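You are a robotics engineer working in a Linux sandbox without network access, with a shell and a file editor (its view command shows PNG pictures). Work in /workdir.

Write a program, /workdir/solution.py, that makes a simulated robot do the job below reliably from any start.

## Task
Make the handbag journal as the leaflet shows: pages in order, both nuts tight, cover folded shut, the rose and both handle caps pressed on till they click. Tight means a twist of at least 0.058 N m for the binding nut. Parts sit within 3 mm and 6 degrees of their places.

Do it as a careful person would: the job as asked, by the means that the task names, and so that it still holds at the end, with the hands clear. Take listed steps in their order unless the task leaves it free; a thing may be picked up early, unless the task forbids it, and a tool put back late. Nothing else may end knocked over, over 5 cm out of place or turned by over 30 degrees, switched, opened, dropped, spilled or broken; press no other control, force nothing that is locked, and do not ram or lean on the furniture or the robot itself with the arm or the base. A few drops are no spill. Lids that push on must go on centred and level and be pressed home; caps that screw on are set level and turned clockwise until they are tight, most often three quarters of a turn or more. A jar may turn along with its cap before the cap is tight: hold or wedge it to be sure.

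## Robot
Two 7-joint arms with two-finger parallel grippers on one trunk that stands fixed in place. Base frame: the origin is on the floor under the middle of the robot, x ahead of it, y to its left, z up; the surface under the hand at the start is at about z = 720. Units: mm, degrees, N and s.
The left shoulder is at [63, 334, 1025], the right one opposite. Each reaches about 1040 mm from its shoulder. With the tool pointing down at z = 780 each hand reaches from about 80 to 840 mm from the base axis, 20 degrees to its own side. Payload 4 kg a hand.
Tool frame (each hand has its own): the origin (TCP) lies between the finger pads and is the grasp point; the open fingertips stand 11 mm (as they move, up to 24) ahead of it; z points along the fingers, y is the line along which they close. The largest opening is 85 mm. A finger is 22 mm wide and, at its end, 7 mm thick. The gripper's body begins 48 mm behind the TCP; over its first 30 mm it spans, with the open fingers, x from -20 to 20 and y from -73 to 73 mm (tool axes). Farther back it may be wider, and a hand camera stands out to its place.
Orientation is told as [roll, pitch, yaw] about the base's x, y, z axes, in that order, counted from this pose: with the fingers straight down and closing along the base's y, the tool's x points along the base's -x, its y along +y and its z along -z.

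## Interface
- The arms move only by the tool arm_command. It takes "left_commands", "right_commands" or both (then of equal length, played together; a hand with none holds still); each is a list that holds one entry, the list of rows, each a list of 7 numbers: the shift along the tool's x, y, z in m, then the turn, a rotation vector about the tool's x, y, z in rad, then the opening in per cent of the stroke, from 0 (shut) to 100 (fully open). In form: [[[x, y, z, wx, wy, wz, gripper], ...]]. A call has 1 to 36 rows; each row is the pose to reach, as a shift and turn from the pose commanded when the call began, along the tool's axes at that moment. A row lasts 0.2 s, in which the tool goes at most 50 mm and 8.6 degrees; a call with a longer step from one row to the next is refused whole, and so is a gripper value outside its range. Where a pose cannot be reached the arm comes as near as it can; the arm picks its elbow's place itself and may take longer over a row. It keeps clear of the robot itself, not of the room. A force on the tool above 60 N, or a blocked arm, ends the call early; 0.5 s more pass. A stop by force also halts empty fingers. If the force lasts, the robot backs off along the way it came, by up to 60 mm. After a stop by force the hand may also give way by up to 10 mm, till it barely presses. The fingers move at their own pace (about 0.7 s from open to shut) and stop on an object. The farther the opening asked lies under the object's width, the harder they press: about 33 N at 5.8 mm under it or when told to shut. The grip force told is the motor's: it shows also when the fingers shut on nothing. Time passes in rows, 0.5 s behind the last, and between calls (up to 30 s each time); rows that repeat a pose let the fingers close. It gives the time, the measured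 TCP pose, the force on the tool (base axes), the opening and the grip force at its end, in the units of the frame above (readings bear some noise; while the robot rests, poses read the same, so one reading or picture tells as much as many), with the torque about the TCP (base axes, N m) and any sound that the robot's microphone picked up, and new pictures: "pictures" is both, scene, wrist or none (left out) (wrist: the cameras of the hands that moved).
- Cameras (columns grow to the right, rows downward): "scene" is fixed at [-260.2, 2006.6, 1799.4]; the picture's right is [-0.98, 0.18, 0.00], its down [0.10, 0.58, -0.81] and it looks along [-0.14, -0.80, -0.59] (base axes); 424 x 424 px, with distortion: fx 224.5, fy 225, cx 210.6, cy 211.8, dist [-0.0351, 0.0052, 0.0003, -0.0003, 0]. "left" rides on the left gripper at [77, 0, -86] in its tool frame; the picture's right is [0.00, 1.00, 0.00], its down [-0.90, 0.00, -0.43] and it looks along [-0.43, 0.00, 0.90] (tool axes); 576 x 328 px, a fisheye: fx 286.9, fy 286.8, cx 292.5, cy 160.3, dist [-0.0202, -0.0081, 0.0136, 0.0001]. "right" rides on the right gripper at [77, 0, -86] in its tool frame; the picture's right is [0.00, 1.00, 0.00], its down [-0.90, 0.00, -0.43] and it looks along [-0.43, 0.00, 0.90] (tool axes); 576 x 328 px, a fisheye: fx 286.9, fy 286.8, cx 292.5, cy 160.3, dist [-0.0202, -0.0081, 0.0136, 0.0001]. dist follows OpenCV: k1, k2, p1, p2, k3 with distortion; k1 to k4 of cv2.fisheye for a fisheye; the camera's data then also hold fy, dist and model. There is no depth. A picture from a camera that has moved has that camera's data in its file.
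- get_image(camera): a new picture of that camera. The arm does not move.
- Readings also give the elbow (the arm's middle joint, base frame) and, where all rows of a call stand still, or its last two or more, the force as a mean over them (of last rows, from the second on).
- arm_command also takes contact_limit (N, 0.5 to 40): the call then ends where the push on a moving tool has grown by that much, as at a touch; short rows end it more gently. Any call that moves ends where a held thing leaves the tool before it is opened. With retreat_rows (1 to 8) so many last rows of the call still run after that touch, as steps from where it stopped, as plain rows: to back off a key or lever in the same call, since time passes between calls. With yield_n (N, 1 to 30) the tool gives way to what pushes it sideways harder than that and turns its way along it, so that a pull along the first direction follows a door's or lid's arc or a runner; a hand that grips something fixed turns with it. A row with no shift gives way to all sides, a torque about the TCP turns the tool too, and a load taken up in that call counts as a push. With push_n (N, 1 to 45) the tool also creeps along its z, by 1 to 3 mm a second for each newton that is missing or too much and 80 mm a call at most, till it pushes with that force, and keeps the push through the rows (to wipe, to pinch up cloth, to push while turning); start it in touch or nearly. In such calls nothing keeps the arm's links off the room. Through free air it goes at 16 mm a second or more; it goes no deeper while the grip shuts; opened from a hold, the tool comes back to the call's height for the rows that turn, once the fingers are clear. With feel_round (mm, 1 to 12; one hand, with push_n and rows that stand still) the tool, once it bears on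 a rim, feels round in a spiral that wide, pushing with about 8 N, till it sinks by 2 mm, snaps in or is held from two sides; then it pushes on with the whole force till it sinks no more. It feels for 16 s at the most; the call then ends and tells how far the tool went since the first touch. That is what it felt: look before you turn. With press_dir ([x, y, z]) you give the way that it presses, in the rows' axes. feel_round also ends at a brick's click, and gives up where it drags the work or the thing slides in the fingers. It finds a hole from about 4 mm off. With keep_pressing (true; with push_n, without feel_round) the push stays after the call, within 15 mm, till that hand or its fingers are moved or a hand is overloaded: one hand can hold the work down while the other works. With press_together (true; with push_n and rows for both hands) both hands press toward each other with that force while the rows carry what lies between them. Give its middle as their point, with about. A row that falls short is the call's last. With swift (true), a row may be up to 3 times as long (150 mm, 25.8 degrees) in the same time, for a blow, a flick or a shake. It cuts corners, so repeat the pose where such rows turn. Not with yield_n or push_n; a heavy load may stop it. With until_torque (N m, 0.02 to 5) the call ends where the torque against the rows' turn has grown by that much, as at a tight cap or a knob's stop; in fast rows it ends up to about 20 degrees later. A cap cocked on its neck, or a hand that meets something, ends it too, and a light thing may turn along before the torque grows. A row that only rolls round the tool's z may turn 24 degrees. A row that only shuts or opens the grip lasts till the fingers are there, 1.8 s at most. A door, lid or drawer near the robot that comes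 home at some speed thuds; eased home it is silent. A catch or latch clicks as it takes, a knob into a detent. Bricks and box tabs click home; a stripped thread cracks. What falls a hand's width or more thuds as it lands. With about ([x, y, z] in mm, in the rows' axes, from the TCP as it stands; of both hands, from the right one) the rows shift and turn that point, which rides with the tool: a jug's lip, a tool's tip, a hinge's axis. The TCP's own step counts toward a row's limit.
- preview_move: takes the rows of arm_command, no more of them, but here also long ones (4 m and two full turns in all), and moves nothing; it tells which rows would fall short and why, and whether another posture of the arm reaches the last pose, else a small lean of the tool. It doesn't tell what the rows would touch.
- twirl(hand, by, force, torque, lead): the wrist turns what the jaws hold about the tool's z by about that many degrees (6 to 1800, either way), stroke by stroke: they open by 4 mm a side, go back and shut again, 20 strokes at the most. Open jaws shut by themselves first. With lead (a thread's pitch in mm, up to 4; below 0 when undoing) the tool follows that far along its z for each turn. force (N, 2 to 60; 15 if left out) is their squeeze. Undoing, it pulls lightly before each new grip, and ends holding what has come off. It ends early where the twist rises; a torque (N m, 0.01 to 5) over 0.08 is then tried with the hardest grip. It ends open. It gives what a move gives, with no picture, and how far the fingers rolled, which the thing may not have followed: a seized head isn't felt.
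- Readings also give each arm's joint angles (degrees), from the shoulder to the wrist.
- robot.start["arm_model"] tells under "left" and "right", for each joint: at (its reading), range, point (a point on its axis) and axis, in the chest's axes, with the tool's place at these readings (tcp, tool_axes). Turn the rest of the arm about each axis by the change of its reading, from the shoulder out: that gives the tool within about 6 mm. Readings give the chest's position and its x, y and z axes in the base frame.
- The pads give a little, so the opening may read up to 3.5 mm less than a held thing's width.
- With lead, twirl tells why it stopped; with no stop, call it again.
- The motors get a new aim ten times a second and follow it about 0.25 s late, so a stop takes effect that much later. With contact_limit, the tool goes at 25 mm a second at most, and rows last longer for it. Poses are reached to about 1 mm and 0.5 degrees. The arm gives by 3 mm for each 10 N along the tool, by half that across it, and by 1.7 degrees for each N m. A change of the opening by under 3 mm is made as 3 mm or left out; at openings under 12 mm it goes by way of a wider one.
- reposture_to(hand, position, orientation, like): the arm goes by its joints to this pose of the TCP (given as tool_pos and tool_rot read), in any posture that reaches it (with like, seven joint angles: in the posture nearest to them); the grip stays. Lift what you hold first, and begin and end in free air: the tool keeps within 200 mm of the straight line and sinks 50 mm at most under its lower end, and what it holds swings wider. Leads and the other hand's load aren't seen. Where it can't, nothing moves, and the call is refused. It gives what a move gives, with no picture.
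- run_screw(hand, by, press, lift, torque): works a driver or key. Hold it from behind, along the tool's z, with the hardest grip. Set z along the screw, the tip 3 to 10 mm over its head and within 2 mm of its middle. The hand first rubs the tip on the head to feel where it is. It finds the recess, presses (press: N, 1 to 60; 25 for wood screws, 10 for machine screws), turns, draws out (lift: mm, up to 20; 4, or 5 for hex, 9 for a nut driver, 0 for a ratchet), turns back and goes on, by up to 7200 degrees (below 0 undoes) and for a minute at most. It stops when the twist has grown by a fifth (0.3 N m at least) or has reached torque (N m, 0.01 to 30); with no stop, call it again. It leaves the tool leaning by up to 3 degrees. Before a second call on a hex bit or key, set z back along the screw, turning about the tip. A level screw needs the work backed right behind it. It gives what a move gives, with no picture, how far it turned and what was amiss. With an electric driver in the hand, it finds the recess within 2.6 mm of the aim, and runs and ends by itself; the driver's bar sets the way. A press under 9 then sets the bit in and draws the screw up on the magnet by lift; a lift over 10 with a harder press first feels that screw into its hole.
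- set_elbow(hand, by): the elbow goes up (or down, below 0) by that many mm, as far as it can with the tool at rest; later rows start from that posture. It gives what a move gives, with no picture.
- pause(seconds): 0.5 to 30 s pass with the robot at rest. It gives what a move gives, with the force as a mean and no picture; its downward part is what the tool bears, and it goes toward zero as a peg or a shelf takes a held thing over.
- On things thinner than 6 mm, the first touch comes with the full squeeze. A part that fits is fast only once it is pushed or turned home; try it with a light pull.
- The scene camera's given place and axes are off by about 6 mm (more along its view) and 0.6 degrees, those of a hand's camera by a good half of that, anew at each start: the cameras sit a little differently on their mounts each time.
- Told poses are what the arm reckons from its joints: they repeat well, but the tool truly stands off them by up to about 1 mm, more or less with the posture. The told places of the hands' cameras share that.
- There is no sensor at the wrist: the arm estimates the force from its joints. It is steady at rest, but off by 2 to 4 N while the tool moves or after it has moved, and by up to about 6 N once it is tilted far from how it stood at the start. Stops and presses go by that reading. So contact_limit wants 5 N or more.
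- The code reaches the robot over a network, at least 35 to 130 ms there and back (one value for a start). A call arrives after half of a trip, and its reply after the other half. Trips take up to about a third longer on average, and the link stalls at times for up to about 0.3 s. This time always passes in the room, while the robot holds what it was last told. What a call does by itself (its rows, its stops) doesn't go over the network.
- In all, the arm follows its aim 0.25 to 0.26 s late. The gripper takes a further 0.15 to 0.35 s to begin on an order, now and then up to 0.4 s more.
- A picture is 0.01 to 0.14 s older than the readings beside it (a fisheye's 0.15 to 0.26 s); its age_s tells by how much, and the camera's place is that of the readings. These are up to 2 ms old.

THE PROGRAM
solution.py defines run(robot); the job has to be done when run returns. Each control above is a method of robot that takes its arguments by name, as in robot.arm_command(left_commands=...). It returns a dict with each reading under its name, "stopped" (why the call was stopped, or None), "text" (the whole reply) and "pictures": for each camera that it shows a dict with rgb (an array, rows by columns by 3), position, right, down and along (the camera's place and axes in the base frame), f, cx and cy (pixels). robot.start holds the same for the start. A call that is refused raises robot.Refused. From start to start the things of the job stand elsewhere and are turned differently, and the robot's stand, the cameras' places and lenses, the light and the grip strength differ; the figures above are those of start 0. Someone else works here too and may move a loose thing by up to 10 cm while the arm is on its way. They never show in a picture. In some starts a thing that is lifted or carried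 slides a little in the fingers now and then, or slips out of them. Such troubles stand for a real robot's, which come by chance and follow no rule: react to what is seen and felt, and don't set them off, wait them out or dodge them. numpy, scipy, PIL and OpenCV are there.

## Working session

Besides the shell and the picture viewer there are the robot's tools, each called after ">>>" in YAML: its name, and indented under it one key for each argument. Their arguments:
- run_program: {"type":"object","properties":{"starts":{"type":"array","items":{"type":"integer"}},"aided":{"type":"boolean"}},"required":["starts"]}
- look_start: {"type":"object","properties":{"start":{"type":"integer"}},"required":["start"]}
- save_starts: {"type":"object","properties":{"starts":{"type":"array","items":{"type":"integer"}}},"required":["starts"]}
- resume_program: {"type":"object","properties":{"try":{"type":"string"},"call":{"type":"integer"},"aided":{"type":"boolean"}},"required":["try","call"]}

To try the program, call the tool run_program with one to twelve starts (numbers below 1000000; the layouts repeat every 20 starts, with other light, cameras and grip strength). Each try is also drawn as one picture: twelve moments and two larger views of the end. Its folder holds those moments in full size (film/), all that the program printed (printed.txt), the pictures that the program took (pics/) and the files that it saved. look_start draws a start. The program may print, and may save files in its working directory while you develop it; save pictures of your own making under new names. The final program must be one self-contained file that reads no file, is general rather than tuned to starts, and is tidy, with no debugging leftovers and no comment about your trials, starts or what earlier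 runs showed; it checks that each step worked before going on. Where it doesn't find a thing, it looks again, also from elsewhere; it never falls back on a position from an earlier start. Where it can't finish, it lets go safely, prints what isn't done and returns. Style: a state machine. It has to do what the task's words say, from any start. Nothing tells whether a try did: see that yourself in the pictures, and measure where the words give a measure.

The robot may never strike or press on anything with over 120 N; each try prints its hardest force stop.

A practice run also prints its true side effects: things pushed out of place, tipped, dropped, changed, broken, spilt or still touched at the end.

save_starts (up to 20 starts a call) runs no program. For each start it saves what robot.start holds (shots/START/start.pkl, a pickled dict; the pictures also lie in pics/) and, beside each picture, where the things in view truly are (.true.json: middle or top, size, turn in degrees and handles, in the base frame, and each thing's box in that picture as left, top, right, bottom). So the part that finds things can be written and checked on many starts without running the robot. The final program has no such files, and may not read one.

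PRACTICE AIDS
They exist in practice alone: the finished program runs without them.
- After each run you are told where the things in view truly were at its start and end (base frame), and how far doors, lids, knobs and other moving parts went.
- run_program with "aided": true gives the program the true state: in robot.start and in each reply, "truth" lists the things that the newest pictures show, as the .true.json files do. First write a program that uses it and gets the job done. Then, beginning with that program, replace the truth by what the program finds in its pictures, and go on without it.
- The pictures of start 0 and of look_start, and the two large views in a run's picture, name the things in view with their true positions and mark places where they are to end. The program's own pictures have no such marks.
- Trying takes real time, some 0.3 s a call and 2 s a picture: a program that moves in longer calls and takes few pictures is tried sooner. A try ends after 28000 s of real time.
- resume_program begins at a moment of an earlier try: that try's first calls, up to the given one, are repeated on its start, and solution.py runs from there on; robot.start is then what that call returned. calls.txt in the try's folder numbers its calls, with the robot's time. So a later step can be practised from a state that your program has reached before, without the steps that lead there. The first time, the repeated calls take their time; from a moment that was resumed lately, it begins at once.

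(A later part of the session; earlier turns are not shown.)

```bash
cd /workdir; cat src/h_job.py
```

```text
# ---------------------------------------------------------------- the job

FRONT_RISE = ((5, 5, 86), (10, 10, 82), (20, 20, 74), (30, 30, 70), (45, 45, 67), (60, 60, 64), (75, 75, 61),
              (90, 90, 58), (95, 100, 54), (98, 110, 48), (101, 120, 41))
FRONT_OVER = ((101, 130, 37), (101, 140, 34), (101, 149, 33))
FLAP_PATH = ((8, 9, 42), (16, 18, 41), (28, 31, 40), (42, 46, 39), (56, 62, 39), (70, 77, 38), (84, 92, 38),
             (93, 107, 38), (95, 120, 37), (95, 135, 37), (95, 147, 37))
STROKE_TURN, STROKES, TIGHT = 260.0, 6, 0.11
MOST_VISITS = 25


class Job(Bench):
    """One method for each state. It does one piece of work, checks it, and gives the next state."""

    def __init__(self, robot):
        super().__init__(robot)
        self.first_views = [self.left.view(), self.right.view()]
        self.missing_pages = list(PAGE_ORDER)
        self.bare_posts, self.loose_nuts, self.bare_pins = [0, 1], {}, [1, 0]

    def survey(self):
        cover, score = max(map(spot_cover, self.first_views), key=lambda find: find[1])
        if self.cover is None and score > 0.38:
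            self.cover = cover
        self.right.straighten()
        self.right.park()
        self.left.straighten()
        self.find_block(self.find_cover())
        return State.SEAT_COVER

    def seat_cover(self):
        self.find_cover()
        offset = inverse(self.seat()) @ self.cover
        if abs(offset[0, 3]) < 15 and abs(offset[1, 3]) < 7 and abs(yaw_of(offset)) < 5 and tilt_of(offset) < 2:
            self.cover = at_height(levelled(self.cover), BLOCK_Z + CARD)
            return State.CALIBRATE
        if self.clear_handle(np.inf):
            return State.SEAT_COVER
        arm = self.use(self.left)
        hold = pose(CLASP_POST + UP * (12 + finger_reach(5)), tool(0))
        by = 90 - yaw_of(self.cover) % 360
        midway = flat(self.seat()[:3, 3] - (35, 0, 0), yaw_of(self.cover) + by / 2)
        view = arm.shoot(raised(self.cover @ hold, 45), midway @ hold, self.seat() @ hold, opening=26)
        self.cover = self.fit_open(view, self.cover)
        if self.cover is None:
            raise Trouble("the cover is not where it was")
        arm.pick(self.cover, self.cover @ hold, 5, 0, clear=28, slack=3)
        arm.go(arm.putting(at_height(self.cover, 765)), step=8)
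        arm.go(*(arm.putting(at_height(place, 765)) for place in (midway, self.seat())), step=20)
        arm.go(arm.putting(raised(self.seat(), 15)), step=8, rest=3, pictures="wrist")
        held = self.fit_open(arm.view(), arm.load())
        if held is not None:
            arm.held = inverse(arm.pose) @ held
        arm.settle(arm.putting(raised(self.seat(), 8)), step=8)
        arm.touch(arm.putting(raised(self.seat(), -14)))
        self.cover = self.seat()
        arm.release(14)
        return State.SEAT_COVER

    def calibrate(self):
        if not self.calibrated:
            covers = [self.calibrate_arm(self.use(arm)) for arm in (self.right, self.left)]
            self.cover, self.right.bias = covers[1], covers[0] @ inverse(covers[1])
            self.calibrated = True
            self.find_block(self.find_cover())
            return State.SEAT_COVER
        self.cover = at_height(self.cover, self.cover_z)
        return State.STACK_PAGES

    def calibrate_arm(self, arm):
        """Feels for the cover's height, then finds the camera's errors from six pictures; gives the cover's pose."""
        centre = apply(self.cover, (10, 0, 0))
        views = [arm.shoot(arm.eased(pose(centre + shift, tool(yaw)), centre), opening=STROKE) for shift, yaw in
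                 (((0, 0, 170), -90), ((0, 70, 85), -90), ((0, -70, 85), -120), ((0, 0, 85), -180),
                  ((0, 0, 85), -260), ((-30, 30, 75), -240))]
        feeler = arm.eased(pose(centre + UP * finger_reach(0), tool(-180)), centre)
        shut = arm.shoot(raised(feeler, 12), height=800, opening=0)
        if not arm.touch(raised(feeler, -10)):
            raise Trouble("the cover was not felt", State.SEAT_COVER)
        self.cover_z = apply(arm.pose, [(x, y, finger_reach(0)) for x in (-9, 9) for y in (-4, 4)])[:, 2].min()
        arm.go(raised(arm.aim, 50), step=15)
        found = calibrate(views, shut, at_height(self.cover, self.cover_z), arm.correction)
        if found is None:
            raise Trouble("the cover's print was not found in all pictures", State.SEAT_COVER)
        arm.correction = found[0]
        return levelled(found[1])

    def stack_pages(self):
        if not self.missing_pages:
            return State.SET_NUTS
        name, level = self.missing_pages[0], PAGE_THICK * (len(PAGE_ORDER) - len(self.missing_pages) + 1)
        if not self.unchecked:
            self.lay_page(name, level)
        yaw = self.left.yaw
        stacked = any(self.page_shows(name, level, yaw + turned) for turned in (0, -50))
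        self.unchecked = False
        if not stacked:
            raise Trouble(f"the {name} page does not lie on the stack")
        self.missing_pages.pop(0)
        return State.STACK_PAGES

    def lay_page(self, name, level):
        """Takes a page by its long edges and threads it on the binding posts."""
        arm = self.use(self.left)
        if not self.colours:
            self.find_pages()
        seat = self.on_cover(arm, (PAGE_SEAT, 0, level))
        page = self.pages.pop(name) if name in self.pages else self.retrieve_page(name, seat)
        hold, _ = self.page_hold(page, seat)
        view = arm.shoot(raised(page @ hold, 40), seat @ hold, height=800, opening=PAGE_WIDTH + 12)
        page = fit_page(view, page, (30, 30, 8, 1, 1, 30), reach=9)
        if page is None or not self.may_be(name, page_colour(view, page)):
            raise Trouble(f"the {name} page is not where it was")
        page = levelled(page) if tilt_of(page) < 2.5 else page
        arm.pick(page, page @ hold, PAGE_WIDTH, PAGE_WIDTH - 2, clear=9, slack=4)
        over = BINDING_HEIGHT + PAGE_THICK - level
        for _ in range(3):
            view = arm.shoot(arm.putting(raised(seat, over + 22)), height=810)
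            page = likeliest([view], arm.slips(range(-16, 17, 4)), lambda eye: PAGE_OUTLINE, 3)
            page = fit_page(view, page, (10, 10, 3, 3, 3, 5), reach=3, least=(0.16, 0.17))
            if page is None or arm.width < PAGE_WIDTH - 1.1:
                raise Trouble(f"the {name} page has slid in the fingers")
            arm.held = inverse(arm.pose) @ page
            if not self.track(arm, view):
                raise Trouble("the cover is not where it was", State.SEAT_COVER)
            seat = self.on_cover(arm, (PAGE_SEAT, 0, level))
            arm.settle(arm.putting(raised(seat, over + 4)), step=10)
            self.unchecked = True
            arm.touch(*(arm.putting(raised(seat, height)) for height in (over + 1.5, 3)))
            if arm.load()[2, 3] < seat[2, 3] + over - 3:
                arm.release(rise=30)
                return
            self.unchecked = False
        raise Trouble(f"the {name} page did not go over the posts")

    def page_shows(self, name, level, yaw):
        """Whether a picture with the hand at a yaw shows a page at a level: not the one below, nor one propped up."""
        view = self.look_at_cover(self.use(self.left), (PAGE_SEAT, 0, level), 135, [yaw], aside=0.25)
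        seat = self.on_cover(self.left, (PAGE_SEAT, 0, level))
        propped = pivoted(seat, apply(seat, (-PAGE_WIDTH / 2, 0, 0)), seat[:3, 1] * (1.3 * level - 32))
        scores = [locate([view], guess, lambda eye: PAGE_OUTLINE, 5)[1] for guess in (seat, propped)]
        page = fit_page(view, seat, (5, 5, 5, 1, 1, 5), reach=2) if scores[0] > scores[1] - 0.03 else None
        top_two = PAGE_ORDER[:PAGE_ORDER.index(name) + 1][-2:]
        return (page is not None and seated(page, seat, 2.2, 2.5) and abs(page - seat)[2, 3] < 2.5
                and name in name_colours([page_colour(view, page)], self.colours, top_two))

    def nut_height(self, post):
        """The height of the nut on a binding post, or None if there is none."""
        arm = self.left
        view = self.look_at_cover(arm, BINDING_POSTS[post] + UP * NUT_LOOSE, 130, (-120, -90, -60), 0.6)
        return nut_on_post(view, self.on_cover(arm, BINDING_POSTS[post])[:3, 3])

    def set_nuts(self):
        if not self.bare_posts:
            return State.TIGHTEN_NUTS
        arm, post = self.left, self.bare_posts[0]
        self.right.park()
        seats = [(flat(BINDING_POSTS[post] + UP * NUT_LOOSE, yaw), pitch, 0)
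                 for yaw in (150, 180, 210) for pitch in range(-18, 19, 6)]
        if not self.unchecked:
            self.bring(arm, NUT, self.fetch(NUT, seats), BINDING_HEIGHT, 800)
            arm.release(rise=30)
        height = self.nut_height(post)
        self.unchecked = False
        if height is None or height > NUT_LOOSE + 2:
            raise Trouble("the nut does not sit on its post")
        self.loose_nuts[self.bare_posts.pop(0)] = 0
        return State.SET_NUTS

    def tighten_nuts(self):
        if not self.loose_nuts:
            return State.MAKE_ROOM
        arm, post = self.left, min(self.loose_nuts)
        if not self.right.pressing:
            self.hold_down(-68, 0)
        height = self.nut_height(post)
        if height is None:
            del self.loose_nuts[post]
            self.bare_posts.append(post)
            raise Trouble("a nut has come off its post", State.SET_NUTS)

        def grasp():
            foot = NUT_LOOSE - self.loose_nuts[post] * STROKE_TURN / 360 * NUT_PITCH
            upright = self.on_cover(arm, BINDING_POSTS[post] + UP * foot) @ NUT.hold(0, 0)
            return pose(upright[:3, 3], tool(arm.bearing(upright) - 180 + STROKE_TURN / 2))

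        arm.travel(raised(grasp(), 12), height=800, opening=22)
        arm.settle(grasp(), step=6)
        while self.loose_nuts[post] < STROKES:
            arm.grip(NUT.squeeze)
            if arm.width < NUT.squeeze + 0.5:
                raise Trouble("the fingers did not close on the nut")
            arm.go(raised(arm.aim, -1), loaded=True)
            stopped = arm.roll(-STROKE_TURN, loaded=True)
            self.loose_nuts[post] += 1
            arm.grip(22)
            if stopped or arm.roll(STROKE_TURN):
                raise Trouble("the wrist was stopped while it turned the nut")
            arm.settle(grasp())
        stops = 0
        for _ in range(4):
            arm.adopt(self.robot.twirl(hand=arm.name, by=720, force=15, lead=NUT_PITCH, torque=TIGHT))
            stops += "twist" in (arm.reply["stopped"] or "")
            if stops == 2:
                break
        arm.release(4, rise=30)
        height = self.nut_height(post)
        if stops < 2 or height is None or height > NUT_TIGHT + 1.5:
            raise Trouble("the nut is not tight on the pages")
        del self.loose_nuts[post]
        return State.TIGHTEN_NUTS

    def make_room(self):
        """Sees to it that nothing is in the way of the folding fingers, and that the rose is ready to be taken."""
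        self.right.park()
        part, views = self.find_part(ROSE)
        u, v, _ = apply(inverse(self.cover), part[:3, 3])
        if tilt_of(part) > 10 or u < 220 and abs(v) < 30 or under_cover(self.cover, part[:3, 3], 12):
            self.restage(ROSE, part, views)
            return State.MAKE_ROOM
        return State.MAKE_ROOM if self.clear_handle(2 - BEAD_RADIUS) else State.FOLD_FRONT

    def fold_front(self):
        self.right.park()
        arm = self.left
        if self.creased:
            arm.go(at_height(arm.aim, 880))
        self.look_at_cover(arm, (-50 * self.creased, 0, 0), 230 if self.creased else 170, (-120, -90))
        arm.travel(self.finger(arm, 190, 0, 40, STROKE, outer=False), height=arm.aim[2, 3])
        self.hold_down(-44, 25)
        self.hook_panel(arm, 0, STROKE, 175)
        self.creased = True
        self.lead_panel(arm, 0, STROKE, FRONT_RISE)
        self.hold_down(-75, 25)
        self.lead_panel(arm, 0, STROKE, FRONT_OVER)
        self.close_panel(arm, 0, STROKE, FRONT_OVER[-1], 40, (20, 34, 26))
        if not 22.5 < self.corner(arm)[2] < 27:
            raise Trouble("the front panel's eyelet did not go over the clasp post")
        arm.hold(22)
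        self.folded = True
        return State.FOLD_FLAP

    def fold_flap(self):
        arm = self.right
        self.hook_panel(arm, FLAP_V, 56, -137)
        self.lead_panel(arm, FLAP_V, 56, FLAP_PATH)
        self.close_panel(arm, FLAP_V, 56, FLAP_PATH[-1], 44, (-14, -36, -33))
        u, v, z = self.corner(arm)
        arm.go(self.finger(arm, u, v, z, lean=60), loaded=True, rest=2, pictures="wrist")
        _, score = locate([arm.view()], self.on_cover(arm), lambda eye: PRESSED_FLAP, 8, 0.5, (-2, 0, 2))
        if score < 0.25 or not 23.5 < z < 29.8:
            raise Trouble("the flap does not lie shut over the clasp post")
        arm.hold(12)
        self.left.go(moved(self.left.aim, 25 * self.cover[:3, 0] + 25 * UP), step=5)
        self.left.pressing = False
        return State.PRESS_ROSE

    def press_rose(self):
        arm = self.left
        seats = [(flat(CLASP_POST + UP * ROSE_HOME, 180), pitch, 0) for pitch in (0, -6, -12, -18)]
        self.press_on(ROSE, seats, CLASP_HEIGHT, 820)
        self.clasped = True
        arm.park()
        self.right.go(raised(self.right.aim, 25), step=5)
        self.right.pressing = False
        return State.LAY_HANDLE

    def lay_handle(self):
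        arm = self.right
        view = self.bag_view()
        seat = self.on_cover(arm) @ HANDLE_SEAT
        handle = fit_handle([view], seat)
        if handle is not None and (abs(apply(handle - seat, HANDLE_ENDS)) < (3.5, 3.5, 11.5)).all():
            return State.PRESS_CAPS
        if not self.find_handle():
            raise Trouble("the handle was not found")
        self.take_handle(seat)
        view = arm.shoot(arm.putting(raised(seat, 45)), height=CARRY_Z)
        handle = likeliest([view], arm.slips((-18, -12, -6, 0, 6, 12, 18), (-6, 0, 6)), handle_shape, 3)
        handle = fit_handle([view], handle, (5, 5, 3, 6, 6, 3))
        if handle is None:
            raise Trouble("the handle has slid in the fingers")
        arm.held = inverse(arm.pose) @ handle
        arm.go(arm.putting(raised(seat, 45)))
        arm.settle(arm.putting(raised(seat, PIN_HEIGHT + 4)), step=10)
        arm.touch(*(arm.putting(raised(seat, height)) for height in (PIN_HEIGHT + 1.5, 1.5)))
        arm.release()
        self.handle = seat
        return State.LAY_HANDLE

    def press_caps(self):
        if not self.bare_pins:
            return State.CHECK
        pin = EAR_PINS[self.bare_pins[0]]
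        outward = np.sign(pin[1]) * 105
        seats = [(flat(pin + UP * CAP_HOME, outward + 90 - 90 * way), way * pitch, way * min(4, 4 - pitch / 4))
                 for way in (1, -1) for pitch in range(-24, 19, 6)]
        self.press_on(CAP, seats, PIN_HEIGHT, 805)
        self.bare_pins.pop(0)
        return State.PRESS_CAPS

    def check(self):
        """Looks whether the bag is still shut under its rose, and both caps are on their pins."""
        arm = self.right
        self.bag_view()
        for index, pin in enumerate(EAR_PINS):
            base = self.on_cover(arm, pin)[:3, 3]
            if not any(cap_on_pin(arm.look(base, 135, [yaw], aside=0.6), base) for yaw in (-270, -250, -290)):
                self.bare_pins.append(index)
        if self.bare_pins:
            raise Trouble("a cap is not on its pin", State.PRESS_CAPS)
        return State.DONE

    def recover(self, everything=False):
        """Puts back what is held and lifts the hands clear; a hand that holds the cover down stays, till the end."""
        for arm in (self.left, self.right):
            arm.pressing &= not everything
            try:
                if not arm.pressing:
                    arm.withdraw()
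            except (Trouble, self.robot.Refused):
                arm.held = None
                arm.grip(arm.width + 10)


def run(robot):
    job, state, visits = Job(robot), State.SURVEY, Counter()
    while state is not State.DONE and visits[state] < MOST_VISITS:
        visits[state] += 1
        try:
            state = getattr(job, state.name.lower())()
        except (Trouble, robot.Refused, ValueError, cv2.error) as trouble:
            print(f"Trouble while {state.value}: {trouble}")
            job.recover()
            state = getattr(trouble, "back", None) or state
    job.recover(everything=True)
    job.left.park()
    job.right.park()
    if state is State.DONE:
        print("The journal is finished.")
    else:
        print("Not done:", ", ".join(later.value for later in list(State)[list(State).index(state):-1]))
```

```bash
cd /workdir; cat src/e1_edges.py; cat src/f_arm.py
```

```text
# ---------------------------------------------------------------- outlines
# An outline is an array of points, each with its edge's direction, in a thing's own frame.
# A shape is a function that gives the outline as it is seen from an eye point in that frame.

def segment(a, b, step=3.0):
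    points = np.linspace(a, b, max(2, int(norm(np.subtract(b, a)) / step)))
    return np.stack([points, np.tile(unit(np.subtract(b, a)), (len(points), 1))], 1)


def circle(centre, radius, count=20):
    return np.array([(centre + radius * toward(angle), toward(angle + 90))
                     for angle in np.arange(count) * 360 / count])


def rectangle(length, width, corner=5.0, step=3.0):
    x, y = length / 2, width / 2
    return np.concatenate([segment((side * x, corner - y, 0), (side * x, y - corner, 0), step) for side in (1, -1)]
                          + [segment((corner - x, side * y, 0), (x - corner, side * y, 0), step) for side in (1, -1)])


def silhouette(points, eye, count):
    """The outline of the convex body that some points span."""
    local = (points - eye) @ turn(swing(UP, unit(points.mean(0) - eye + 1e-6)))
    image = np.float32(local[:, :2] / local[:, 2:] * 1000)
    hull = cv2.convexHull(image, returnPoints=False).ravel()
    hull = np.r_[hull, hull[0]]
    run = np.r_[0, np.cumsum(np.linalg.norm(np.diff(image[hull], axis=0), axis=1))]
    ends = [np.stack([np.interp((np.arange(count) + part) / count * run[-1], run, axis)
                      for axis in points[hull].T], 1) for part in (0.3, 0.7)]
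    return np.stack([(ends[0] + ends[1]) / 2, unit(ends[1] - ends[0])], 1)


def turned_shape(profile, creases):
    """The shape of a round part from its profile (radius, height) and the creases on it.

    A crease is a circle's radius and height, then the elevations of the normals on its two sides.
    """
    body = np.concatenate([circle(UP * z, radius, 48)[:, 0] for radius, z in profile])
    rings = np.concatenate([circle(UP * z, radius) for radius, z, *_ in creases])
    slopes = np.radians(np.repeat([crease[2:] for crease in creases], 20, axis=0))[..., None]
    normals = np.cross(rings[:, 1], UP)[:, None] * np.cos(slopes) + UP * np.sin(slopes)

    def shape(eye):
        return np.concatenate([silhouette(body, eye, 40), rings[(normals @ unit(eye) > 0.15).all(1)]])

    return shape


def outline_of(shape, placed, view):
    return shape(apply(inverse(placed), view.position))


def edge_marks(view, placed, outline, reach):
    """For the points of an outline, the nearest strong step of colour across it.

    Gives which points are in sight, which have such a step, its pixel and the pixel direction across it.
    """
    points = apply(placed, outline[:, 0])
    pixels = view.pixel(points)
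    along = unit(view.pixel(points + 0.3 * outline[:, 1] @ placed[:3, :3].T) - pixels)
    across = along[:, ::-1] * [1, -1]
    reach = max(1.2, reach * view.focal[0] / norm(points.mean(0) - view.position))
    offsets = np.arange(-reach - 1.5, reach + 1.6, 0.3)
    colours, seen = view.read(pixels[:, None] + across[:, None] * offsets[:, None])
    step = np.linalg.norm(ndimage.gaussian_filter1d(colours, 2.0, axis=1, order=1), axis=2) / 0.3
    crests = step * (step == ndimage.maximum_filter1d(step, 3, axis=1))
    best = np.argmax((crests * np.exp(-(offsets / reach) ** 2))[:, 4:-4], axis=1) + 4
    rows = np.arange(len(step))
    found = pixels + across * (offsets[best] + 0.3 * vertex(*(step[rows, best + k] for k in (-1, 0, 1))))[:, None]
    seen = seen[:, 3:-3].all(1)
    return seen, seen & (crests[rows, best] > 3), found, across


def fit_edges(views, placed, shape, sigma, reaches):
    """Fits a shape to the pictures; gives its pose and the share of its outline that meets an edge."""
    for reach in reaches:
        outlines = [outline_of(shape, placed, view) for view in views]
        marks = [edge_marks(view, placed, outline, reach) for view, outline in zip(views, outlines)]

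        def errors(guess):
            return np.concatenate([((view.pixel(apply(guess, outline[:, 0])) - pixels) * across).sum(1)[valid]
                                   for view, outline, (_, valid, pixels, across) in zip(views, outlines, marks)])

        if len(errors(placed)) < 8:
            return placed, 0.0
        placed = adjust(placed, errors, sigma)
    return placed, float((abs(errors(placed)) < 1.0).sum() / sum(mark[0].sum() for mark in marks))


def edge_scores(view, guess, shape, reach, step, turns=(0.0,)):
    """How well a shape meets edges at each level shift from a guess and each turn about the upright."""
    outline = outline_of(shape, guess, view)
    centre, height = guess[:3, 3], apply(guess, outline[:, 0]).mean(0)
    points, ahead = (view.on_plane(view.pixel(apply(guess, outline[:, 0] + k * outline[:, 1])), height) - centre
                     for k in (0, 0.3))
    across = np.degrees(np.arctan2(*(ahead - points).T[1::-1])) + 90
    far = int(reach / step)
    size = step * (np.ceil(np.linalg.norm(points[:, :2], axis=1).max() / step) + far + 1)
    colours, seen = view.sample(plane_grid(-size, size, -size, size, step) + [*centre[:2], height[2]])
    along_x, along_y = np.gradient(blur(colours, 0.8), axis=(0, 1))
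    slopes = [np.linalg.norm(along_x * c + along_y * s, axis=2) for c, s, _ in map(toward, range(0, 180, 15))]
    edges = [np.where(seen, (slopes[k] - slopes[k - 6]) / (slopes[k] + slopes[k - 6] + 6), 0.1) for k in range(12)]
    scores = np.zeros((len(turns), 2 * far + 1, 2 * far + 1), np.float32)
    for score, angle in zip(scores, turns):
        cells = np.round((points @ turn(UP * angle).T + size) / step).astype(int) - far
        for (i, j, _), k in zip(cells, np.round((across + angle) / 15).astype(int) % 12):
            score += edges[k][i:i + 2 * far + 1, j:j + 2 * far + 1]
    return scores / len(points)


def shifted(guess, scores, cell, step, turns=(0.0,)):
    """The pose that a cell of edge_scores stands for."""
    shift = (vec(cell[1], cell[2], 0) - vec(1, 1, 0) * (scores.shape[1] // 2)) * step
    return pose(guess[:3, 3] + shift, turn(UP * turns[cell[0]]) @ guess[:3, :3])


def locate(views, guess, shape, reach, step=0.5, turns=(0.0,)):
    """The pose near a guess at which a shape meets edges best, and its score."""
    scores = np.mean([edge_scores(view, guess, shape, reach, step, turns) for view in views], 0)
    return shifted(guess, scores, np.unravel_index(scores.argmax(), scores.shape), step, turns), float(scores.max())


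def likeliest(views, guesses, shape, reach):
    """The pose near any of some guesses at which a shape meets edges best."""
    return max((locate(views, guess, shape, reach) for guess in guesses), key=lambda fit: fit[1])[0]


# ---------------------------------------------------------------- finding the pages

PAGE_EDGE = rectangle(PAGE_WIDTH, PAGE_LENGTH)
PAGE_ENDS = PAGE_EDGE[abs(PAGE_EDGE[:, 1, 0]) > 0.5]
PAGE_RINGS = np.concatenate([circle(hole, PAGE_HOLE_RADIUS) for hole in PAGE_HOLES])
PAGE_OUTLINE = np.concatenate([PAGE_EDGE, PAGE_RINGS])
PAGE_STRIP = plane_grid(13, 24, -26, 26, 1)


def fit_page(view, page, sigma=ON_LEVEL, reach=6.0, least=(0.27, 0.0)):
    """A page's pose near a guess, or None if its edges and its holes do not show at least so clearly."""
    page, _ = locate([view], page, lambda eye: PAGE_OUTLINE, reach, 0.5, np.arange(-reach, reach + 0.1, 0.75))
    page, met = fit_edges([view], page, lambda eye: PAGE_OUTLINE, sigma, (1.2, 0.8, 0.8))
    scores = [locate([view], page, lambda eye: outline, 0.5)[1] for outline in (PAGE_EDGE, PAGE_RINGS)]
    return page if met > 0.55 and np.greater(scores, least).all() else None


def seated(page, seat, shift, tilt):
    """Whether a page lies flat with its holes over those of a seat, within a shift and a tilt."""
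    return tilt_of(page) < tilt and abs(apply(page - seat, PAGE_HOLES)[:, :2]).max() < shift


def page_colour(view, page):
    """The colour of a page's plain binding strip."""
    return np.median(view.sample(apply(page, PAGE_STRIP))[0], (0, 1))


def page_signs(view, page):
    """How clearly a picture shows a page's holes and its ends."""
    return locate([view], page, lambda eye: PAGE_RINGS, 1.5)[1], locate([view], page, lambda eye: PAGE_ENDS, 1, 1)[1]


def page_guesses(view, centre, reach, turns):
    """The poses, shifted and turned from one, at which a page's edge shows best: (score, pose) for each."""
    scores = edge_scores(view, centre, lambda eye: PAGE_EDGE, reach, 2.0, turns)
    return [(scores[:, i, j].max(), shifted(centre, scores, (scores[:, i, j].argmax(), i, j), 2.0, turns))
            for i, j in peaks(scores.max(0), 5, 0.28)[:25]]


def spot_pages(view, z, tilt):
    """What looks like a page near a height, tilted by up to about so much: (quality, pose, colour) for each."""
    pages = []
    for _, guess in page_guesses(view, flat((*view.position[:2], z)), view.position[2] - z, np.arange(0, 180, 3.0)):
        guess, met = fit_edges([view], guess, lambda eye: PAGE_EDGE, (30, 30, 8, tilt, tilt, 30), (3, 2, 1.5, 1.0))
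        for page in (guess, guess @ flat((0, 0, 0), 180)):
            signs = (*page_signs(view, page), met)
            if min(signs) > 0.42 and view.sample(apply(page, PAGE_STRIP))[1].all():
                pages.append((sum(signs), page, page_colour(view, page)))
    return pages


def fit_propped_page(views, guess):
    """The page near a guess, which may lean on something with a side or an end: a list of one find, or of none."""
    leans = [(0, angle, 0) for angle in range(-32, 33, 8)] + [(12, 0, 0), (-12, 0, 0)]
    fits = [locate(views, raised(levelled(guess), rise) @ pose((0, 0, 0), turn(UP * yaw) @ turn(lean)),
                   lambda eye: PAGE_OUTLINE, 7, 1.0, np.arange(-4, 5, 2.0))
            for lean in leans for rise in (-6, 0, 5) for yaw in (0, 180)]
    pages = []
    for page, _ in sorted(fits, key=lambda fit: -fit[1])[:6]:
        page, met = fit_edges(views, page, lambda eye: PAGE_OUTLINE, (30, 30, 8, 10, 10, 30), (2, 1.5, 1.0))
        holes, ends = np.mean([page_signs(view, page) for view in views], 0)
        if holes > 0.28 and ends > 0.22 and met > 0.68:
            pages.append((holes + ends + 2 * met, page, page_colour(views[0], page)))
    return distinct(pages, np.inf)


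def spot_propped_pages(view, point):
    """What looks like a page near a point, however it leans: (quality, pose, colour) for each."""
    stances = [pose(point, turn(UP * yaw) @ turn((0, lean, 0))) for yaw in range(0, 360, 30) for lean in (5, 18, 30)]
    guesses = [guess for stance in stances for guess in page_guesses(view, stance, 70, np.arange(-15, 15, 3.0))]
    return distinct([find for _, guess in distinct(guesses, 8)[:9] for find in fit_propped_page([view], guess)], 3)


def squared(page):
    """A leaning page as upright jaws meet it: its frame rolled level and sunk to its low edge, and its width."""
    roll = np.arctan2(page[2, 0], page[2, 2])
    frame = page @ pose((0, 0, 0), turn((0, np.degrees(roll), 0))) @ pose(-UP * PAGE_WIDTH / 2 * abs(np.sin(roll)))
    return frame, PAGE_WIDTH * np.cos(roll) + PAGE_THICK * abs(np.sin(roll))


def distinct(finds, spacing):
    """The best of (quality, pose, ...) finds that lie closer together than a spacing."""
    kept = []
    for find in sorted(finds, key=lambda find: -find[0]):
        if all(norm((find[1] - other[1])[:2, 3]) > spacing for other in kept):
            kept.append(find)
    return kept


def tint(colour):
    """A colour's hue and strength, in a form that shade and glare change little."""
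    steps = -np.diff(colour) / np.max(colour)
    return steps * (0.5 + norm(steps)) / (0.05 + norm(steps))


def name_colours(colours, known, names):
    """Shares out the names among some colours by the known ones: {name: index of the colour}."""
    cost = [[norm(tint(colour) - tint(known[name])) ** 2 for colour in colours] for name in names]
    return {names[row]: column for row, column in zip(*linear_sum_assignment(np.reshape(cost, (len(names), -1))))}

# ---------------------------------------------------------------- the arms

class Trouble(Exception):
    """A step did not go as it should; back names an earlier state that has to be done again."""

    def __init__(self, message, back=None):
        super().__init__(message)
        self.back = back


TRAVEL_Z = 815.0
CARRY_Z = 835.0      # a held thing clears the folded bag
STROKE = 85.0
WRIST = vec(0, 0, -310)
ALL_YAWS = np.arange(0, 360, 15.0)
HAND_HULL = np.array([(102, y, z) for y in (-25, 25) for z in (-70, -110)]
                     + [(x, y, -48) for x in (-20, 20) for y in (-73, 73)]
                     + [55 * toward(angle) + UP * z for angle in ALL_YAWS for z in (-130, -310)])


class Arm:
    """One arm: its measured pose, the pose last commanded, its camera and what it holds."""

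    def __init__(self, robot, name):
        self.robot, self.name = robot, name
        self.side = 1 if name == "left" else -1
        self.shoulder = (np.array(robot.start["chest position"])
                         + robot.start["arm_model"][name]["point"][1])
        self.correction = np.zeros(7)
        self.bias = np.eye(4)    # turns a true pose into the one that this arm measures
        self.fence = np.inf      # x of the leaflet's foot
        self.held = None         # a held thing's pose in the tool frame
        self.origin = None       # the tool pose in which it was picked up
        self.let_go_at = None    # where it was lost or put back after trouble
        self.fumbles = []        # grasps that came to nothing
        self.pressing = False    # the fingers hold the cover down
        self.clicked = False
        self.opening = STROKE
        self.adopt(robot.start)

    def read(self, reply):
        self.reply = reply
        angles = Rotation.from_euler("xyz", reply[self.name + "_tool_rot"], degrees=True)
        self.pose = pose(reply[self.name + "_tool_pos"], angles.as_matrix() @ TOOL_DOWN)
        self.width = reply[self.name + "_width"]
        self.joints = reply[self.name + "_joint angles"]
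        self.force = vec(*reply[self.name + "_wrist_force"])
        self.clicked |= any(sound in reply.get("text", "").partition("heard:")[2] for sound in ("snap", "click"))

    def adopt(self, reply):
        """Takes the measured pose as the commanded one, after a call that found its own way."""
        self.read(reply)
        self.aim = self.pose
        wound = self.bearing(self.pose) - 180 - self.side * self.joints[6]
        self.yaw = wound + wrap(yaw_and_lean(self.pose)[0] - wound)

    def view(self):
        return View(self.reply["pictures"][self.name], self.pose, self.width, self.correction)

    def load(self):
        """Where the held thing is."""
        return self.pose @ self.held

    def putting(self, place):
        """The tool pose that brings the held thing to a place."""
        return place @ inverse(self.held)

    def slips(self, pitches, rolls=(0,)):
        """Poses to which the held thing may have slid: turned about the closing line or across it, and sunk."""
        tip = apply(self.pose, UP * (finger_reach(self.width) - 4))
        return [raised(pivoted(self.load(), tip, self.pose[:3, :3] @ (roll, pitch, 0)), -sunk)
                for pitch in pitches for roll in rolls for sunk in (0, 2.5)]

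    # -- which poses suit the arm

    def bearing(self, target):
        """The direction of the forearm as the leant tool sees it; the last joint turns from there."""
        reach = apply(target, WRIST) - self.shoulder
        bend = np.arccos(np.clip((norm(reach) ** 2 + 314 ** 2 - 421 ** 2) / (628 * norm(reach)), -1, 1))
        slope = min(bend - np.arcsin(unit(reach)[2]), 1.2)
        forearm = toward(heading(reach)) * np.cos(slope) - UP * np.sin(slope)
        return heading(turn(-yaw_and_lean(target)[1]) @ forearm)

    def strain(self, target):
        """By how many mm the wrist would be outside its comfortable distance from the shoulder."""
        distance = norm(apply(target, WRIST) - self.shoulder)
        return max(0.0, distance - 712, 275 - distance)

    def awkward(self, target):
        """A cost for strain, for a wrist near its stop, a hand near the leaflet and a grasp that has failed."""
        x, _, z = apply(target, HAND_HULL).T
        room = abs(wrap(yaw_and_lean(target)[0] - self.bearing(target)))
        failed = sum(norm((target - old)[:3, 3]) < 8 and abs(target[:3, 1] @ old[:3, 1]) > 0.9 for old in self.fumbles)
        return (self.strain(target) * (1 + self.strain(target) / 15) + 2 * max(0, 30 - room) + 25 * failed
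                + max(0, (x - 0.36 * (z - TABLE_Z)).max() - self.fence))

    def effort(self, target):
        return self.awkward(target) + norm(yaw_and_lean(target)[1]) / 4 + abs(self.winding(target) - self.yaw) / 40

    def eased(self, target, point):
        """The pose, leant about a point as little as brings it into comfortable reach."""
        axis = unit(np.cross(UP, point - self.shoulder))
        for angle in sorted(range(-45, 46, 2), key=abs):
            if self.strain(target) == 0:
                break
            leant = pivoted(target, point, axis * angle)
            if self.strain(leant) == 0:
                return leant
        return target

    def winding(self, *targets):
        """The yaw of the first target, in the turn that leaves the wrist most room for them all."""
        yaws = np.unwrap([yaw_and_lean(target)[0] for target in targets], period=360)
        offsets = np.unwrap([yaw - self.bearing(target) for yaw, target in zip(yaws, targets)], period=360)
        middle = (offsets.min() + offsets.max()) / 2
        return yaws[0] + wrap(middle + 180) - 180 - middle

    # -- moves

    def play(self, rows, loaded=False, **options):
        """Runs rows (pose, yaw in full turns); gives why they stopped early, or None.

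        loaded says that the tool presses on something and so stands off its commanded pose.
        """
        while rows:
            batch, rows = rows[:36], rows[36:]
            steps = [inverse(self.aim) @ row for row, _ in batch]
            commands = [[*map(float, s[:3, 3] / 1000), *map(float, np.radians(rotvec_of(s))),
                         self.opening / STROKE * 100] for s in steps]
            extra = {k: v for k, v in options.items() if not (rows and k == "pictures")}
            reply = self.robot.arm_command(**{self.name + "_commands": [commands]}, **extra)
            self.read(reply)
            self.aim, self.yaw = batch[-1]
            stopped = reply["stopped"] or ("out of reach" if "out of reach" in reply["text"] else None)
            distance, angle = gap(self.aim, self.pose)
            if stopped or not loaded and (distance > 2 or angle > 1):
                self.adopt(reply)
            if stopped:
                return stopped
        return None

    def move(self, *targets, opening=None, step=45.0, yaw=None, rest=0, **options):
        """Goes through the targets in straight lines; yaw names the last one's yaw in full turns."""
        if opening is not None:
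            self.opening = float(np.clip(opening, 0, STROKE))
        rows = []
        position, (_, lean), angle = self.aim[:3, 3], yaw_and_lean(self.aim), self.yaw
        for target in targets:
            new_angle, new_lean = yaw_and_lean(target)
            near = angle if yaw is None or target is not targets[-1] else yaw
            new_angle = near + wrap(new_angle - near)
            count = int(np.ceil(max(norm(target[:3, 3] - position) / step, 1,
                                    np.hypot(new_angle - angle, 1.3 * norm(new_lean - lean)) / 7.5)))
            for k in np.arange(1, count + 1) / count:
                row_angle = angle + k * (new_angle - angle)
                rows.append((pose(position + k * (target[:3, 3] - position),
                                  tool(row_angle, lean + k * (new_lean - lean))), row_angle))
            position, lean, angle = target[:3, 3], new_lean, new_angle
        return self.play(rows + (rows[-1:] or [(self.aim, self.yaw)]) * rest, **options)

    def go(self, *targets, **options):
        """A move that must get there."""
        stopped = self.move(*targets, **options)
        if stopped:
            raise Trouble(f"the {self.name} arm stopped: {stopped}")

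    def roll(self, by, **options):
        """Turns the upright tool about its axis in the fastest rows; clockwise is below 0."""
        angles = np.linspace(0, by, int(np.ceil(abs(by) / 23.5)) + 1)[1:]
        return self.play([(self.aim @ flat((0, 0, 0), -angle), self.yaw + angle) for angle in angles], **options)

    def settle(self, target, **options):
        """Goes to a pose, so that the next move takes out what the motors leave over."""
        self.go(target, rest=1, **options)
        self.aim = self.pose

    def travel(self, target, *later, height=TRAVEL_Z, opening=None, **options):
        """Goes up, across and down to a pose, with the wrist turned to suit the later poses too."""
        height = max(height, min(self.aim[2, 3], target[2, 3]))
        if self.aim[2, 3] < height - 1:
            self.go(at_height(self.aim, height), step=20)
        self.pressing = False
        above = at_height(target, max(height, target[2, 3]))
        low = target[2, 3] < height
        self.go(above, yaw=self.winding(target, *later), opening=opening, step=45 if self.held is None else 25,
                **({} if low else options))
        if low:
            self.go(target, step=20, **options)

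    def shoot(self, target=None, *later, **options):
        """A picture from a pose, taken once the arm has come to rest."""
        if target is None:
            self.go(rest=1, pictures="wrist")
        else:
            self.travel(target, *later, rest=3, pictures="wrist", **options)
        return self.view()

    def look(self, point, height, yaws=ALL_YAWS, aside=0.2):
        """A picture of a point from a height over it, with the camera aside by a share of that height."""
        poses = [self.eased(pose(point + UP * (height - 86) + toward(yaw) * (77 - aside * height), tool(yaw)), point)
                 for yaw in yaws]
        return self.shoot(min(poses, key=self.effort), opening=STROKE if self.held is None else None)

    def grip(self, opening):
        self.move(opening=opening, rest=1, loaded=True)

    def touch(self, *targets):
        """Moves gently down through some poses; tells whether something was met on the way.

        The force is only an estimate, so a stop counts once it has come twice at the same height.
        """
        stop = np.inf
        while True:
            ahead = [target for target in targets[:-1] if target[2, 3] < self.pose[2, 3]]
            stopped = self.move(*ahead, targets[-1], step=2.0, contact_limit=6.0)
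            if stopped and "force" not in stopped and "blocked" not in stopped:
                raise Trouble(f"the {self.name} arm stopped: {stopped}")
            if self.pose[2, 3] > min(stop - 0.7, np.inf if stopped else targets[-1][2, 3] + 1.8):
                self.adopt(self.reply)
                return True
            if not stopped:
                return False
            stop = self.pose[2, 3]

    def push(self, force, *shifts, rows=10, **options):
        """Presses straight down with a force, and wipes through some shifts from where the tool is."""
        self.move(*(moved(self.aim, shift) for shift in shifts), step=1.5, rest=rows, push_n=force,
                  press_dir=[float(c) for c in -self.aim[2, :3]], **options)
        self.adopt(self.reply)

    def hold(self, force):
        """Presses straight down, and goes on pressing while the other hand works."""
        self.push(force, rows=6, keep_pressing=True)
        self.pressing = True

    def press_home(self, forces):
        """Presses harder and harder till it clicks, and eases off."""
        for force in forces:
            if not self.clicked:
                self.push(force)
        self.push(3, rows=5)

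    def pick(self, thing, grasp, width, squeeze, clear, slack, doubt=0.0):
        """Takes a thing of a width, give or take a doubt, from a height clear over its grasp.

        The floor may be higher than thought by a slack.
        """
        advance = finger_reach(width) - finger_reach(self.opening)      # the fingertips come down as they close
        self.fumbles.append(grasp)
        self.settle(raised(grasp, clear + 3), step=20)
        floor = self.touch(raised(grasp, clear), raised(grasp, -advance))
        if self.pose[2, 3] > grasp[2, 3] + slack:
            raise Trouble("the fingers met something before they were round the part")
        self.go(raised(self.aim, advance + 0.8 * floor))
        self.grip(squeeze)
        if not max(width - 3.5 - doubt, squeeze + 0.5) <= self.width < width + 2 + doubt:
            raise Trouble("the fingers did not close on the part")
        self.fumbles.pop()
        self.held, self.origin, self.let_go_at = inverse(self.pose) @ thing, self.pose, None

    def release(self, by=10.0, rise=45.0):
        self.held = None
        self.grip(self.width + by)
        self.go(raised(self.aim, rise), step=12)

    def withdraw(self):
        """After trouble: puts back what is still held, and lifts the hand clear."""
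        self.adopt(self.reply)
        if self.held is not None:
            if self.width > self.opening + 0.5:
                self.travel(raised(self.origin, 20), height=max(self.aim[2, 3] + 10, CARRY_Z))
                self.touch(self.origin)
                self.fumbles.append(self.origin)
            self.let_go_at = vec(*self.load()[:2, 3], BLOCK_Z)
        if self.held is not None or self.aim[2, 3] < TRAVEL_Z and not self.pressing:
            self.release(6)

    def park(self):
        if self.side * self.aim[1, 3] < 480 or self.aim[2, 3] < 880:
            yaw = np.clip(self.yaw, -280, -80)
            self.travel(pose((400, 520 * self.side, 900), tool(yaw)), height=860, opening=STROKE)

    def straighten(self):
        """Brings the arm into its usual posture, with the elbow over the line to the hand."""
        if self.joints[1] < 0 or abs(self.joints[2]) > 100:
            target = pose((450, self.pose[1, 3], max(1000, self.pose[2, 3] - 50)), tool(-90))
            azimuth = heading(target[:3, 3] - self.shoulder)
            self.adopt(self.robot.reposture_to(
                hand=self.name, position=[float(c) for c in target[:3, 3]], orientation=[0, 0, -90],
                like=[-self.side * azimuth, 35, 0, 95, 0, 50, self.side * (azimuth - 90)]))
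```

```bash
cd /workdir; cat src/a_geom.py src/b_kit.py; cat res.py; cat lg.sh; ls runs | tail -20
```

```text
"""Assembles the handbag journal with two arms and their hand cameras.

Units are mm, degrees and N. A pose is a 4 x 4 matrix in the base frame.
"""
from collections import Counter
from enum import Enum

import cv2
import numpy as np
from scipy import ndimage
from scipy.optimize import least_squares, linear_sum_assignment
from scipy.spatial.transform import Rotation

# ---------------------------------------------------------------- geometry

UP = np.array([0.0, 0.0, 1.0])
TOOL_DOWN = np.diag([-1.0, 1.0, -1.0])


def vec(*values):
    return np.array(values, float)


def norm(v):
    return float(np.linalg.norm(v))


def unit(v):
    return np.asarray(v, float) / (np.linalg.norm(v, axis=-1, keepdims=True) + 1e-12)


def wrap(angle, period=360.0):
    return (angle + period / 2) % period - period / 2


def turn(rotvec):
    return Rotation.from_rotvec(rotvec, degrees=True).as_matrix()


def rotvec_of(matrix):
    return Rotation.from_matrix(matrix[:3, :3]).as_rotvec(degrees=True)


def heading(v):
    return float(np.degrees(np.arctan2(v[1], v[0])))


def toward(angle):
    return vec(np.cos(np.radians(angle)), np.sin(np.radians(angle)), 0)


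def pose(position, rotation=np.eye(3)):
    matrix = np.eye(4)
    matrix[:3, :3], matrix[:3, 3] = rotation, position
    return matrix


def flat(position, yaw=0.0):
    return pose(position, turn(UP * yaw))


def inverse(matrix):
    return np.linalg.inv(matrix)


def apply(matrix, points):
    return np.asarray(points, float) @ matrix[:3, :3].T + matrix[:3, 3]


def moved(matrix, shift):
    return pose(matrix[:3, 3] + shift, matrix[:3, :3])


def pivoted(matrix, point, rotvec):
    return pose(point, turn(rotvec)) @ moved(matrix, -point)


def raised(matrix, by):
    return moved(matrix, UP * by)


def at_height(matrix, z):
    return raised(matrix, z - matrix[2, 3])


def yaw_of(matrix):
    return heading(matrix[:3, 0])


def tilt_of(matrix):
    return float(np.degrees(np.arccos(np.clip(matrix[2, 2], -1, 1))))


def levelled(matrix):
    return flat(matrix[:3, 3], yaw_of(matrix))


def gap(a, b):
    """Distance and angle between two poses."""
    return norm(a[:3, 3] - b[:3, 3]), norm(rotvec_of(inverse(a) @ b))


def swing(a, b):
    """Rotation vector of the shortest turn from direction a to direction b."""
    axis = np.cross(a, b)
    return unit(axis) * np.degrees(np.arctan2(norm(axis), np.dot(a, b)))


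def tool(yaw, lean=(0, 0, 0)):
    """Tool orientation: pointing down, turned by yaw, then leant by a rotation vector."""
    return turn(lean) @ turn(UP * yaw) @ TOOL_DOWN


def yaw_and_lean(matrix):
    lean = swing(-UP, matrix[:3, 2])
    return yaw_of(turn(-lean) @ matrix[:3, :3] @ TOOL_DOWN), lean


def plane_grid(x0, x1, y0, y1, step, z=0.0):
    x, y = np.meshgrid(np.arange(x0, x1 + step / 2, step), np.arange(y0, y1 + step / 2, step),
                       indexing="ij")
    return np.stack([x, y, np.full(x.shape, float(z))], -1)


def inside(polygon, points):
    """Which points lie within a polygon in the x-y plane."""
    x, y = points[..., 0], points[..., 1]
    result = np.zeros(x.shape, bool)
    for (ax, ay), (bx, by) in zip(polygon, np.roll(polygon, 1, 0)):
        if ay != by:
            result ^= ((ay > y) != (by > y)) & (x < ax + (y - ay) * (bx - ax) / (by - ay))
    return result


def finger_reach(width):
    """How far the fingertips stand ahead of the TCP; the fingers swing as they close."""
    return 24.3 - 57.15 * (1 - np.sqrt(1 - (width / 114.3 - 0.094) ** 2))


# ---------------------------------------------------------------- the kit

TABLE_Z = 720.0
BOARD_Z = TABLE_Z + 6
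BLOCK_Z = BOARD_Z + 8
BLOCK_SIZE = (231.0, 160.0)
CARD = 1.6

# The cover's frame: origin on top of the back panel's middle, x toward the front panel.
SPINE_HINGE, SPINE_WIDTH, FRONT_LENGTH = 51.0, 26.0, 98.0
STRIP_HINGE, STRIP_WIDTH, FLAP_LENGTH = -51.0, 28.0, 58.0
HALF_OUTLINE = [(175, 50.5), (77, 76.5), (51, 76.5), (-18, 59), (-23.5, 76.5), (-43.5, 76.5),
                (-46, 51), (-79, 50), (-130, 47), (-137, 39)]
COVER_OUTLINE = np.array(HALF_OUTLINE + [(x, -y) for x, y in HALF_OUTLINE[::-1]], float)
FRONT_EYELET, FLAP_EYELET = 149.6, -107.6
CLASP_POST, CLASP_HEIGHT = vec(-22, 0, 0), 35.5
BINDING_POSTS, BINDING_HEIGHT = (vec(39, 35, 0), vec(39, -35, 0)), 22.5
EAR_PINS, PIN_HEIGHT = (vec(-34, 68, 0), vec(-34, -68, 0)), 15.0
EYELETS = (vec(FRONT_EYELET, 0, 0), vec(FLAP_EYELET, 0, 0))
POST_POINTS = [post + UP * z for posts, height in (([CLASP_POST], CLASP_HEIGHT), (BINDING_POSTS, BINDING_HEIGHT),
                                                   (EAR_PINS, PIN_HEIGHT))
               for post in posts for z in np.linspace(0, height + 3, 4)]
SEAT_ON_BLOCK = -17.0

# The print: a lattice of rings and daisies, laid out afresh on each panel (from x, to x, a ring).
PRINT_PITCH = 31.0
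PRINT_PANELS = ((-137, -79, (-109.7, 11.15)), (-79, -51, (-51.0, 42.2)), (-51, 51, (-42.0, 46.9)),
                (51, 77, (77.0, 16.6)), (77, 175, (82.9, 47.6)))

# A page's frame: origin on top of its middle, x toward the holes.
PAGE_COLOURS = {"kraft": (215, 170, 112), "yellow": (229, 200, 90), "green": (128, 201, 154),
                "cream": (246, 242, 223), "pink": (251, 199, 212)}
PAGE_ORDER = ("kraft", "yellow", "green", "cream", "pink")
PAGE_WIDTH, PAGE_LENGTH, PAGE_THICK = 54.0, 112.0, 3.0
PAGE_HOLES, PAGE_HOLE_RADIUS = (vec(18, 35, 0), vec(18, -35, 0)), 3.1
PAGE_SEAT = 21.0
PAGE_Z = BLOCK_Z + PAGE_THICK

# The handle's frame: origin midway between its eyelets' centres, x away from its arc.
HANDLE_RADIUS, HANDLE_LEG, EYELET_THICK = 68.0, 30.0, 6.0
BEAD_RADIUS, BEAD_PITCH = 4.5, 9.2
HANDLE_APEX = vec(-HANDLE_RADIUS - HANDLE_LEG, 0, 0)
HANDLE_SEAT = flat((EAR_PINS[0][0], 0, EYELET_THICK / 2))

# Heights of a part's foot over the back panel.
NUT_LOOSE, NUT_TIGHT, ROSE_HOME, CAP_HOME = 19.0, 15.0, 28.3, 6.0
NUT_PITCH = 0.8


RESUME=None
_init=Job.__init__
def init(self,robot):
    if RESUME is None: return _init(self,robot)
    class R0: start=pickle.load(open(f'/workdir/shots/{START%20}/start.pkl','rb'))
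    _init(self,R0); self.robot=robot
    name,d=pickle.load(open(f'/workdir/runs/{RESUME[0]}/snaps.pkl','rb'))['snaps'][RESUME[1]]; Log.n=RESUME[1]
    for k,v in pickle.loads(d).items():
        if k in('left','right'):
            a=getattr(self,k); a.__dict__.update(v); a.robot=robot; a.read(robot.start)
        elif k=='leads': self.leads={kk:v[kk.name] for kk in (NUT,ROSE,CAP)}
        else: setattr(self,k,v)
    Job.survey=lambda self: State[name]
Job.__init__=init
class Quit(BaseException): pass
LIMIT={}; SEEN=Counter(); TMAX=1700
_rec=Job.recover
def recover(self,everything=False):
    if not everything:
        st=SNAPS[max(SNAPS)][0]; SEEN[st]+=1
        if SEEN[st]>=LIMIT.get(st,3) or Log.t>TMAX: peek(self,'quit'); raise Quit
    _rec(self,everything)
Job.recover=recover
def peek(job,tag):
    for h in('left','right'):
        try: cv2.imwrite(f'peek_{Log.n:03d}_{tag}_{h}.jpg',np.asarray(job.robot.get_image(camera=h)['pictures'][h]['rgb'],np.uint8)[...,::-1])
        except Exception as e: log('peek',e)
def peeking(*names):
    for n in names:
        def mk(n,fn):
            def w(self,*a,**k):
                r=fn(self,*a,**k); log('  ',n,'done',st(self.left),st(self.right)); peek(self,n); return r
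            return w
        setattr(Job,n,mk(n,getattr(Job,n)))
_run2=run
def run(robot):
    try: _run2(robot)
    except Quit: print('QUIT')
#!/bin/bash
# lg.sh run from to
awk -v a=$2 -v b=$3 '{n=substr($1,2)+0} n>=a && n<=b' runs/$1/log.txt | grep -v " pick \| foot " | sed -e 's/ q \[.*//' -e 's/-> None (/(/' -e 's/\], /] /g' -e 's/, /,/g' -e 's/  */ /g' | cut -c1-${4:-200}
037_start226
037_start228
037_start229
037_start232
037_start236
037_start237
037_start238
037_start239
037_start240
037_start243
037_start251
037_start256
038_start12
038_start13
038_start4
038_start5
038_start6
038_start7
038_start8
038_start9
```

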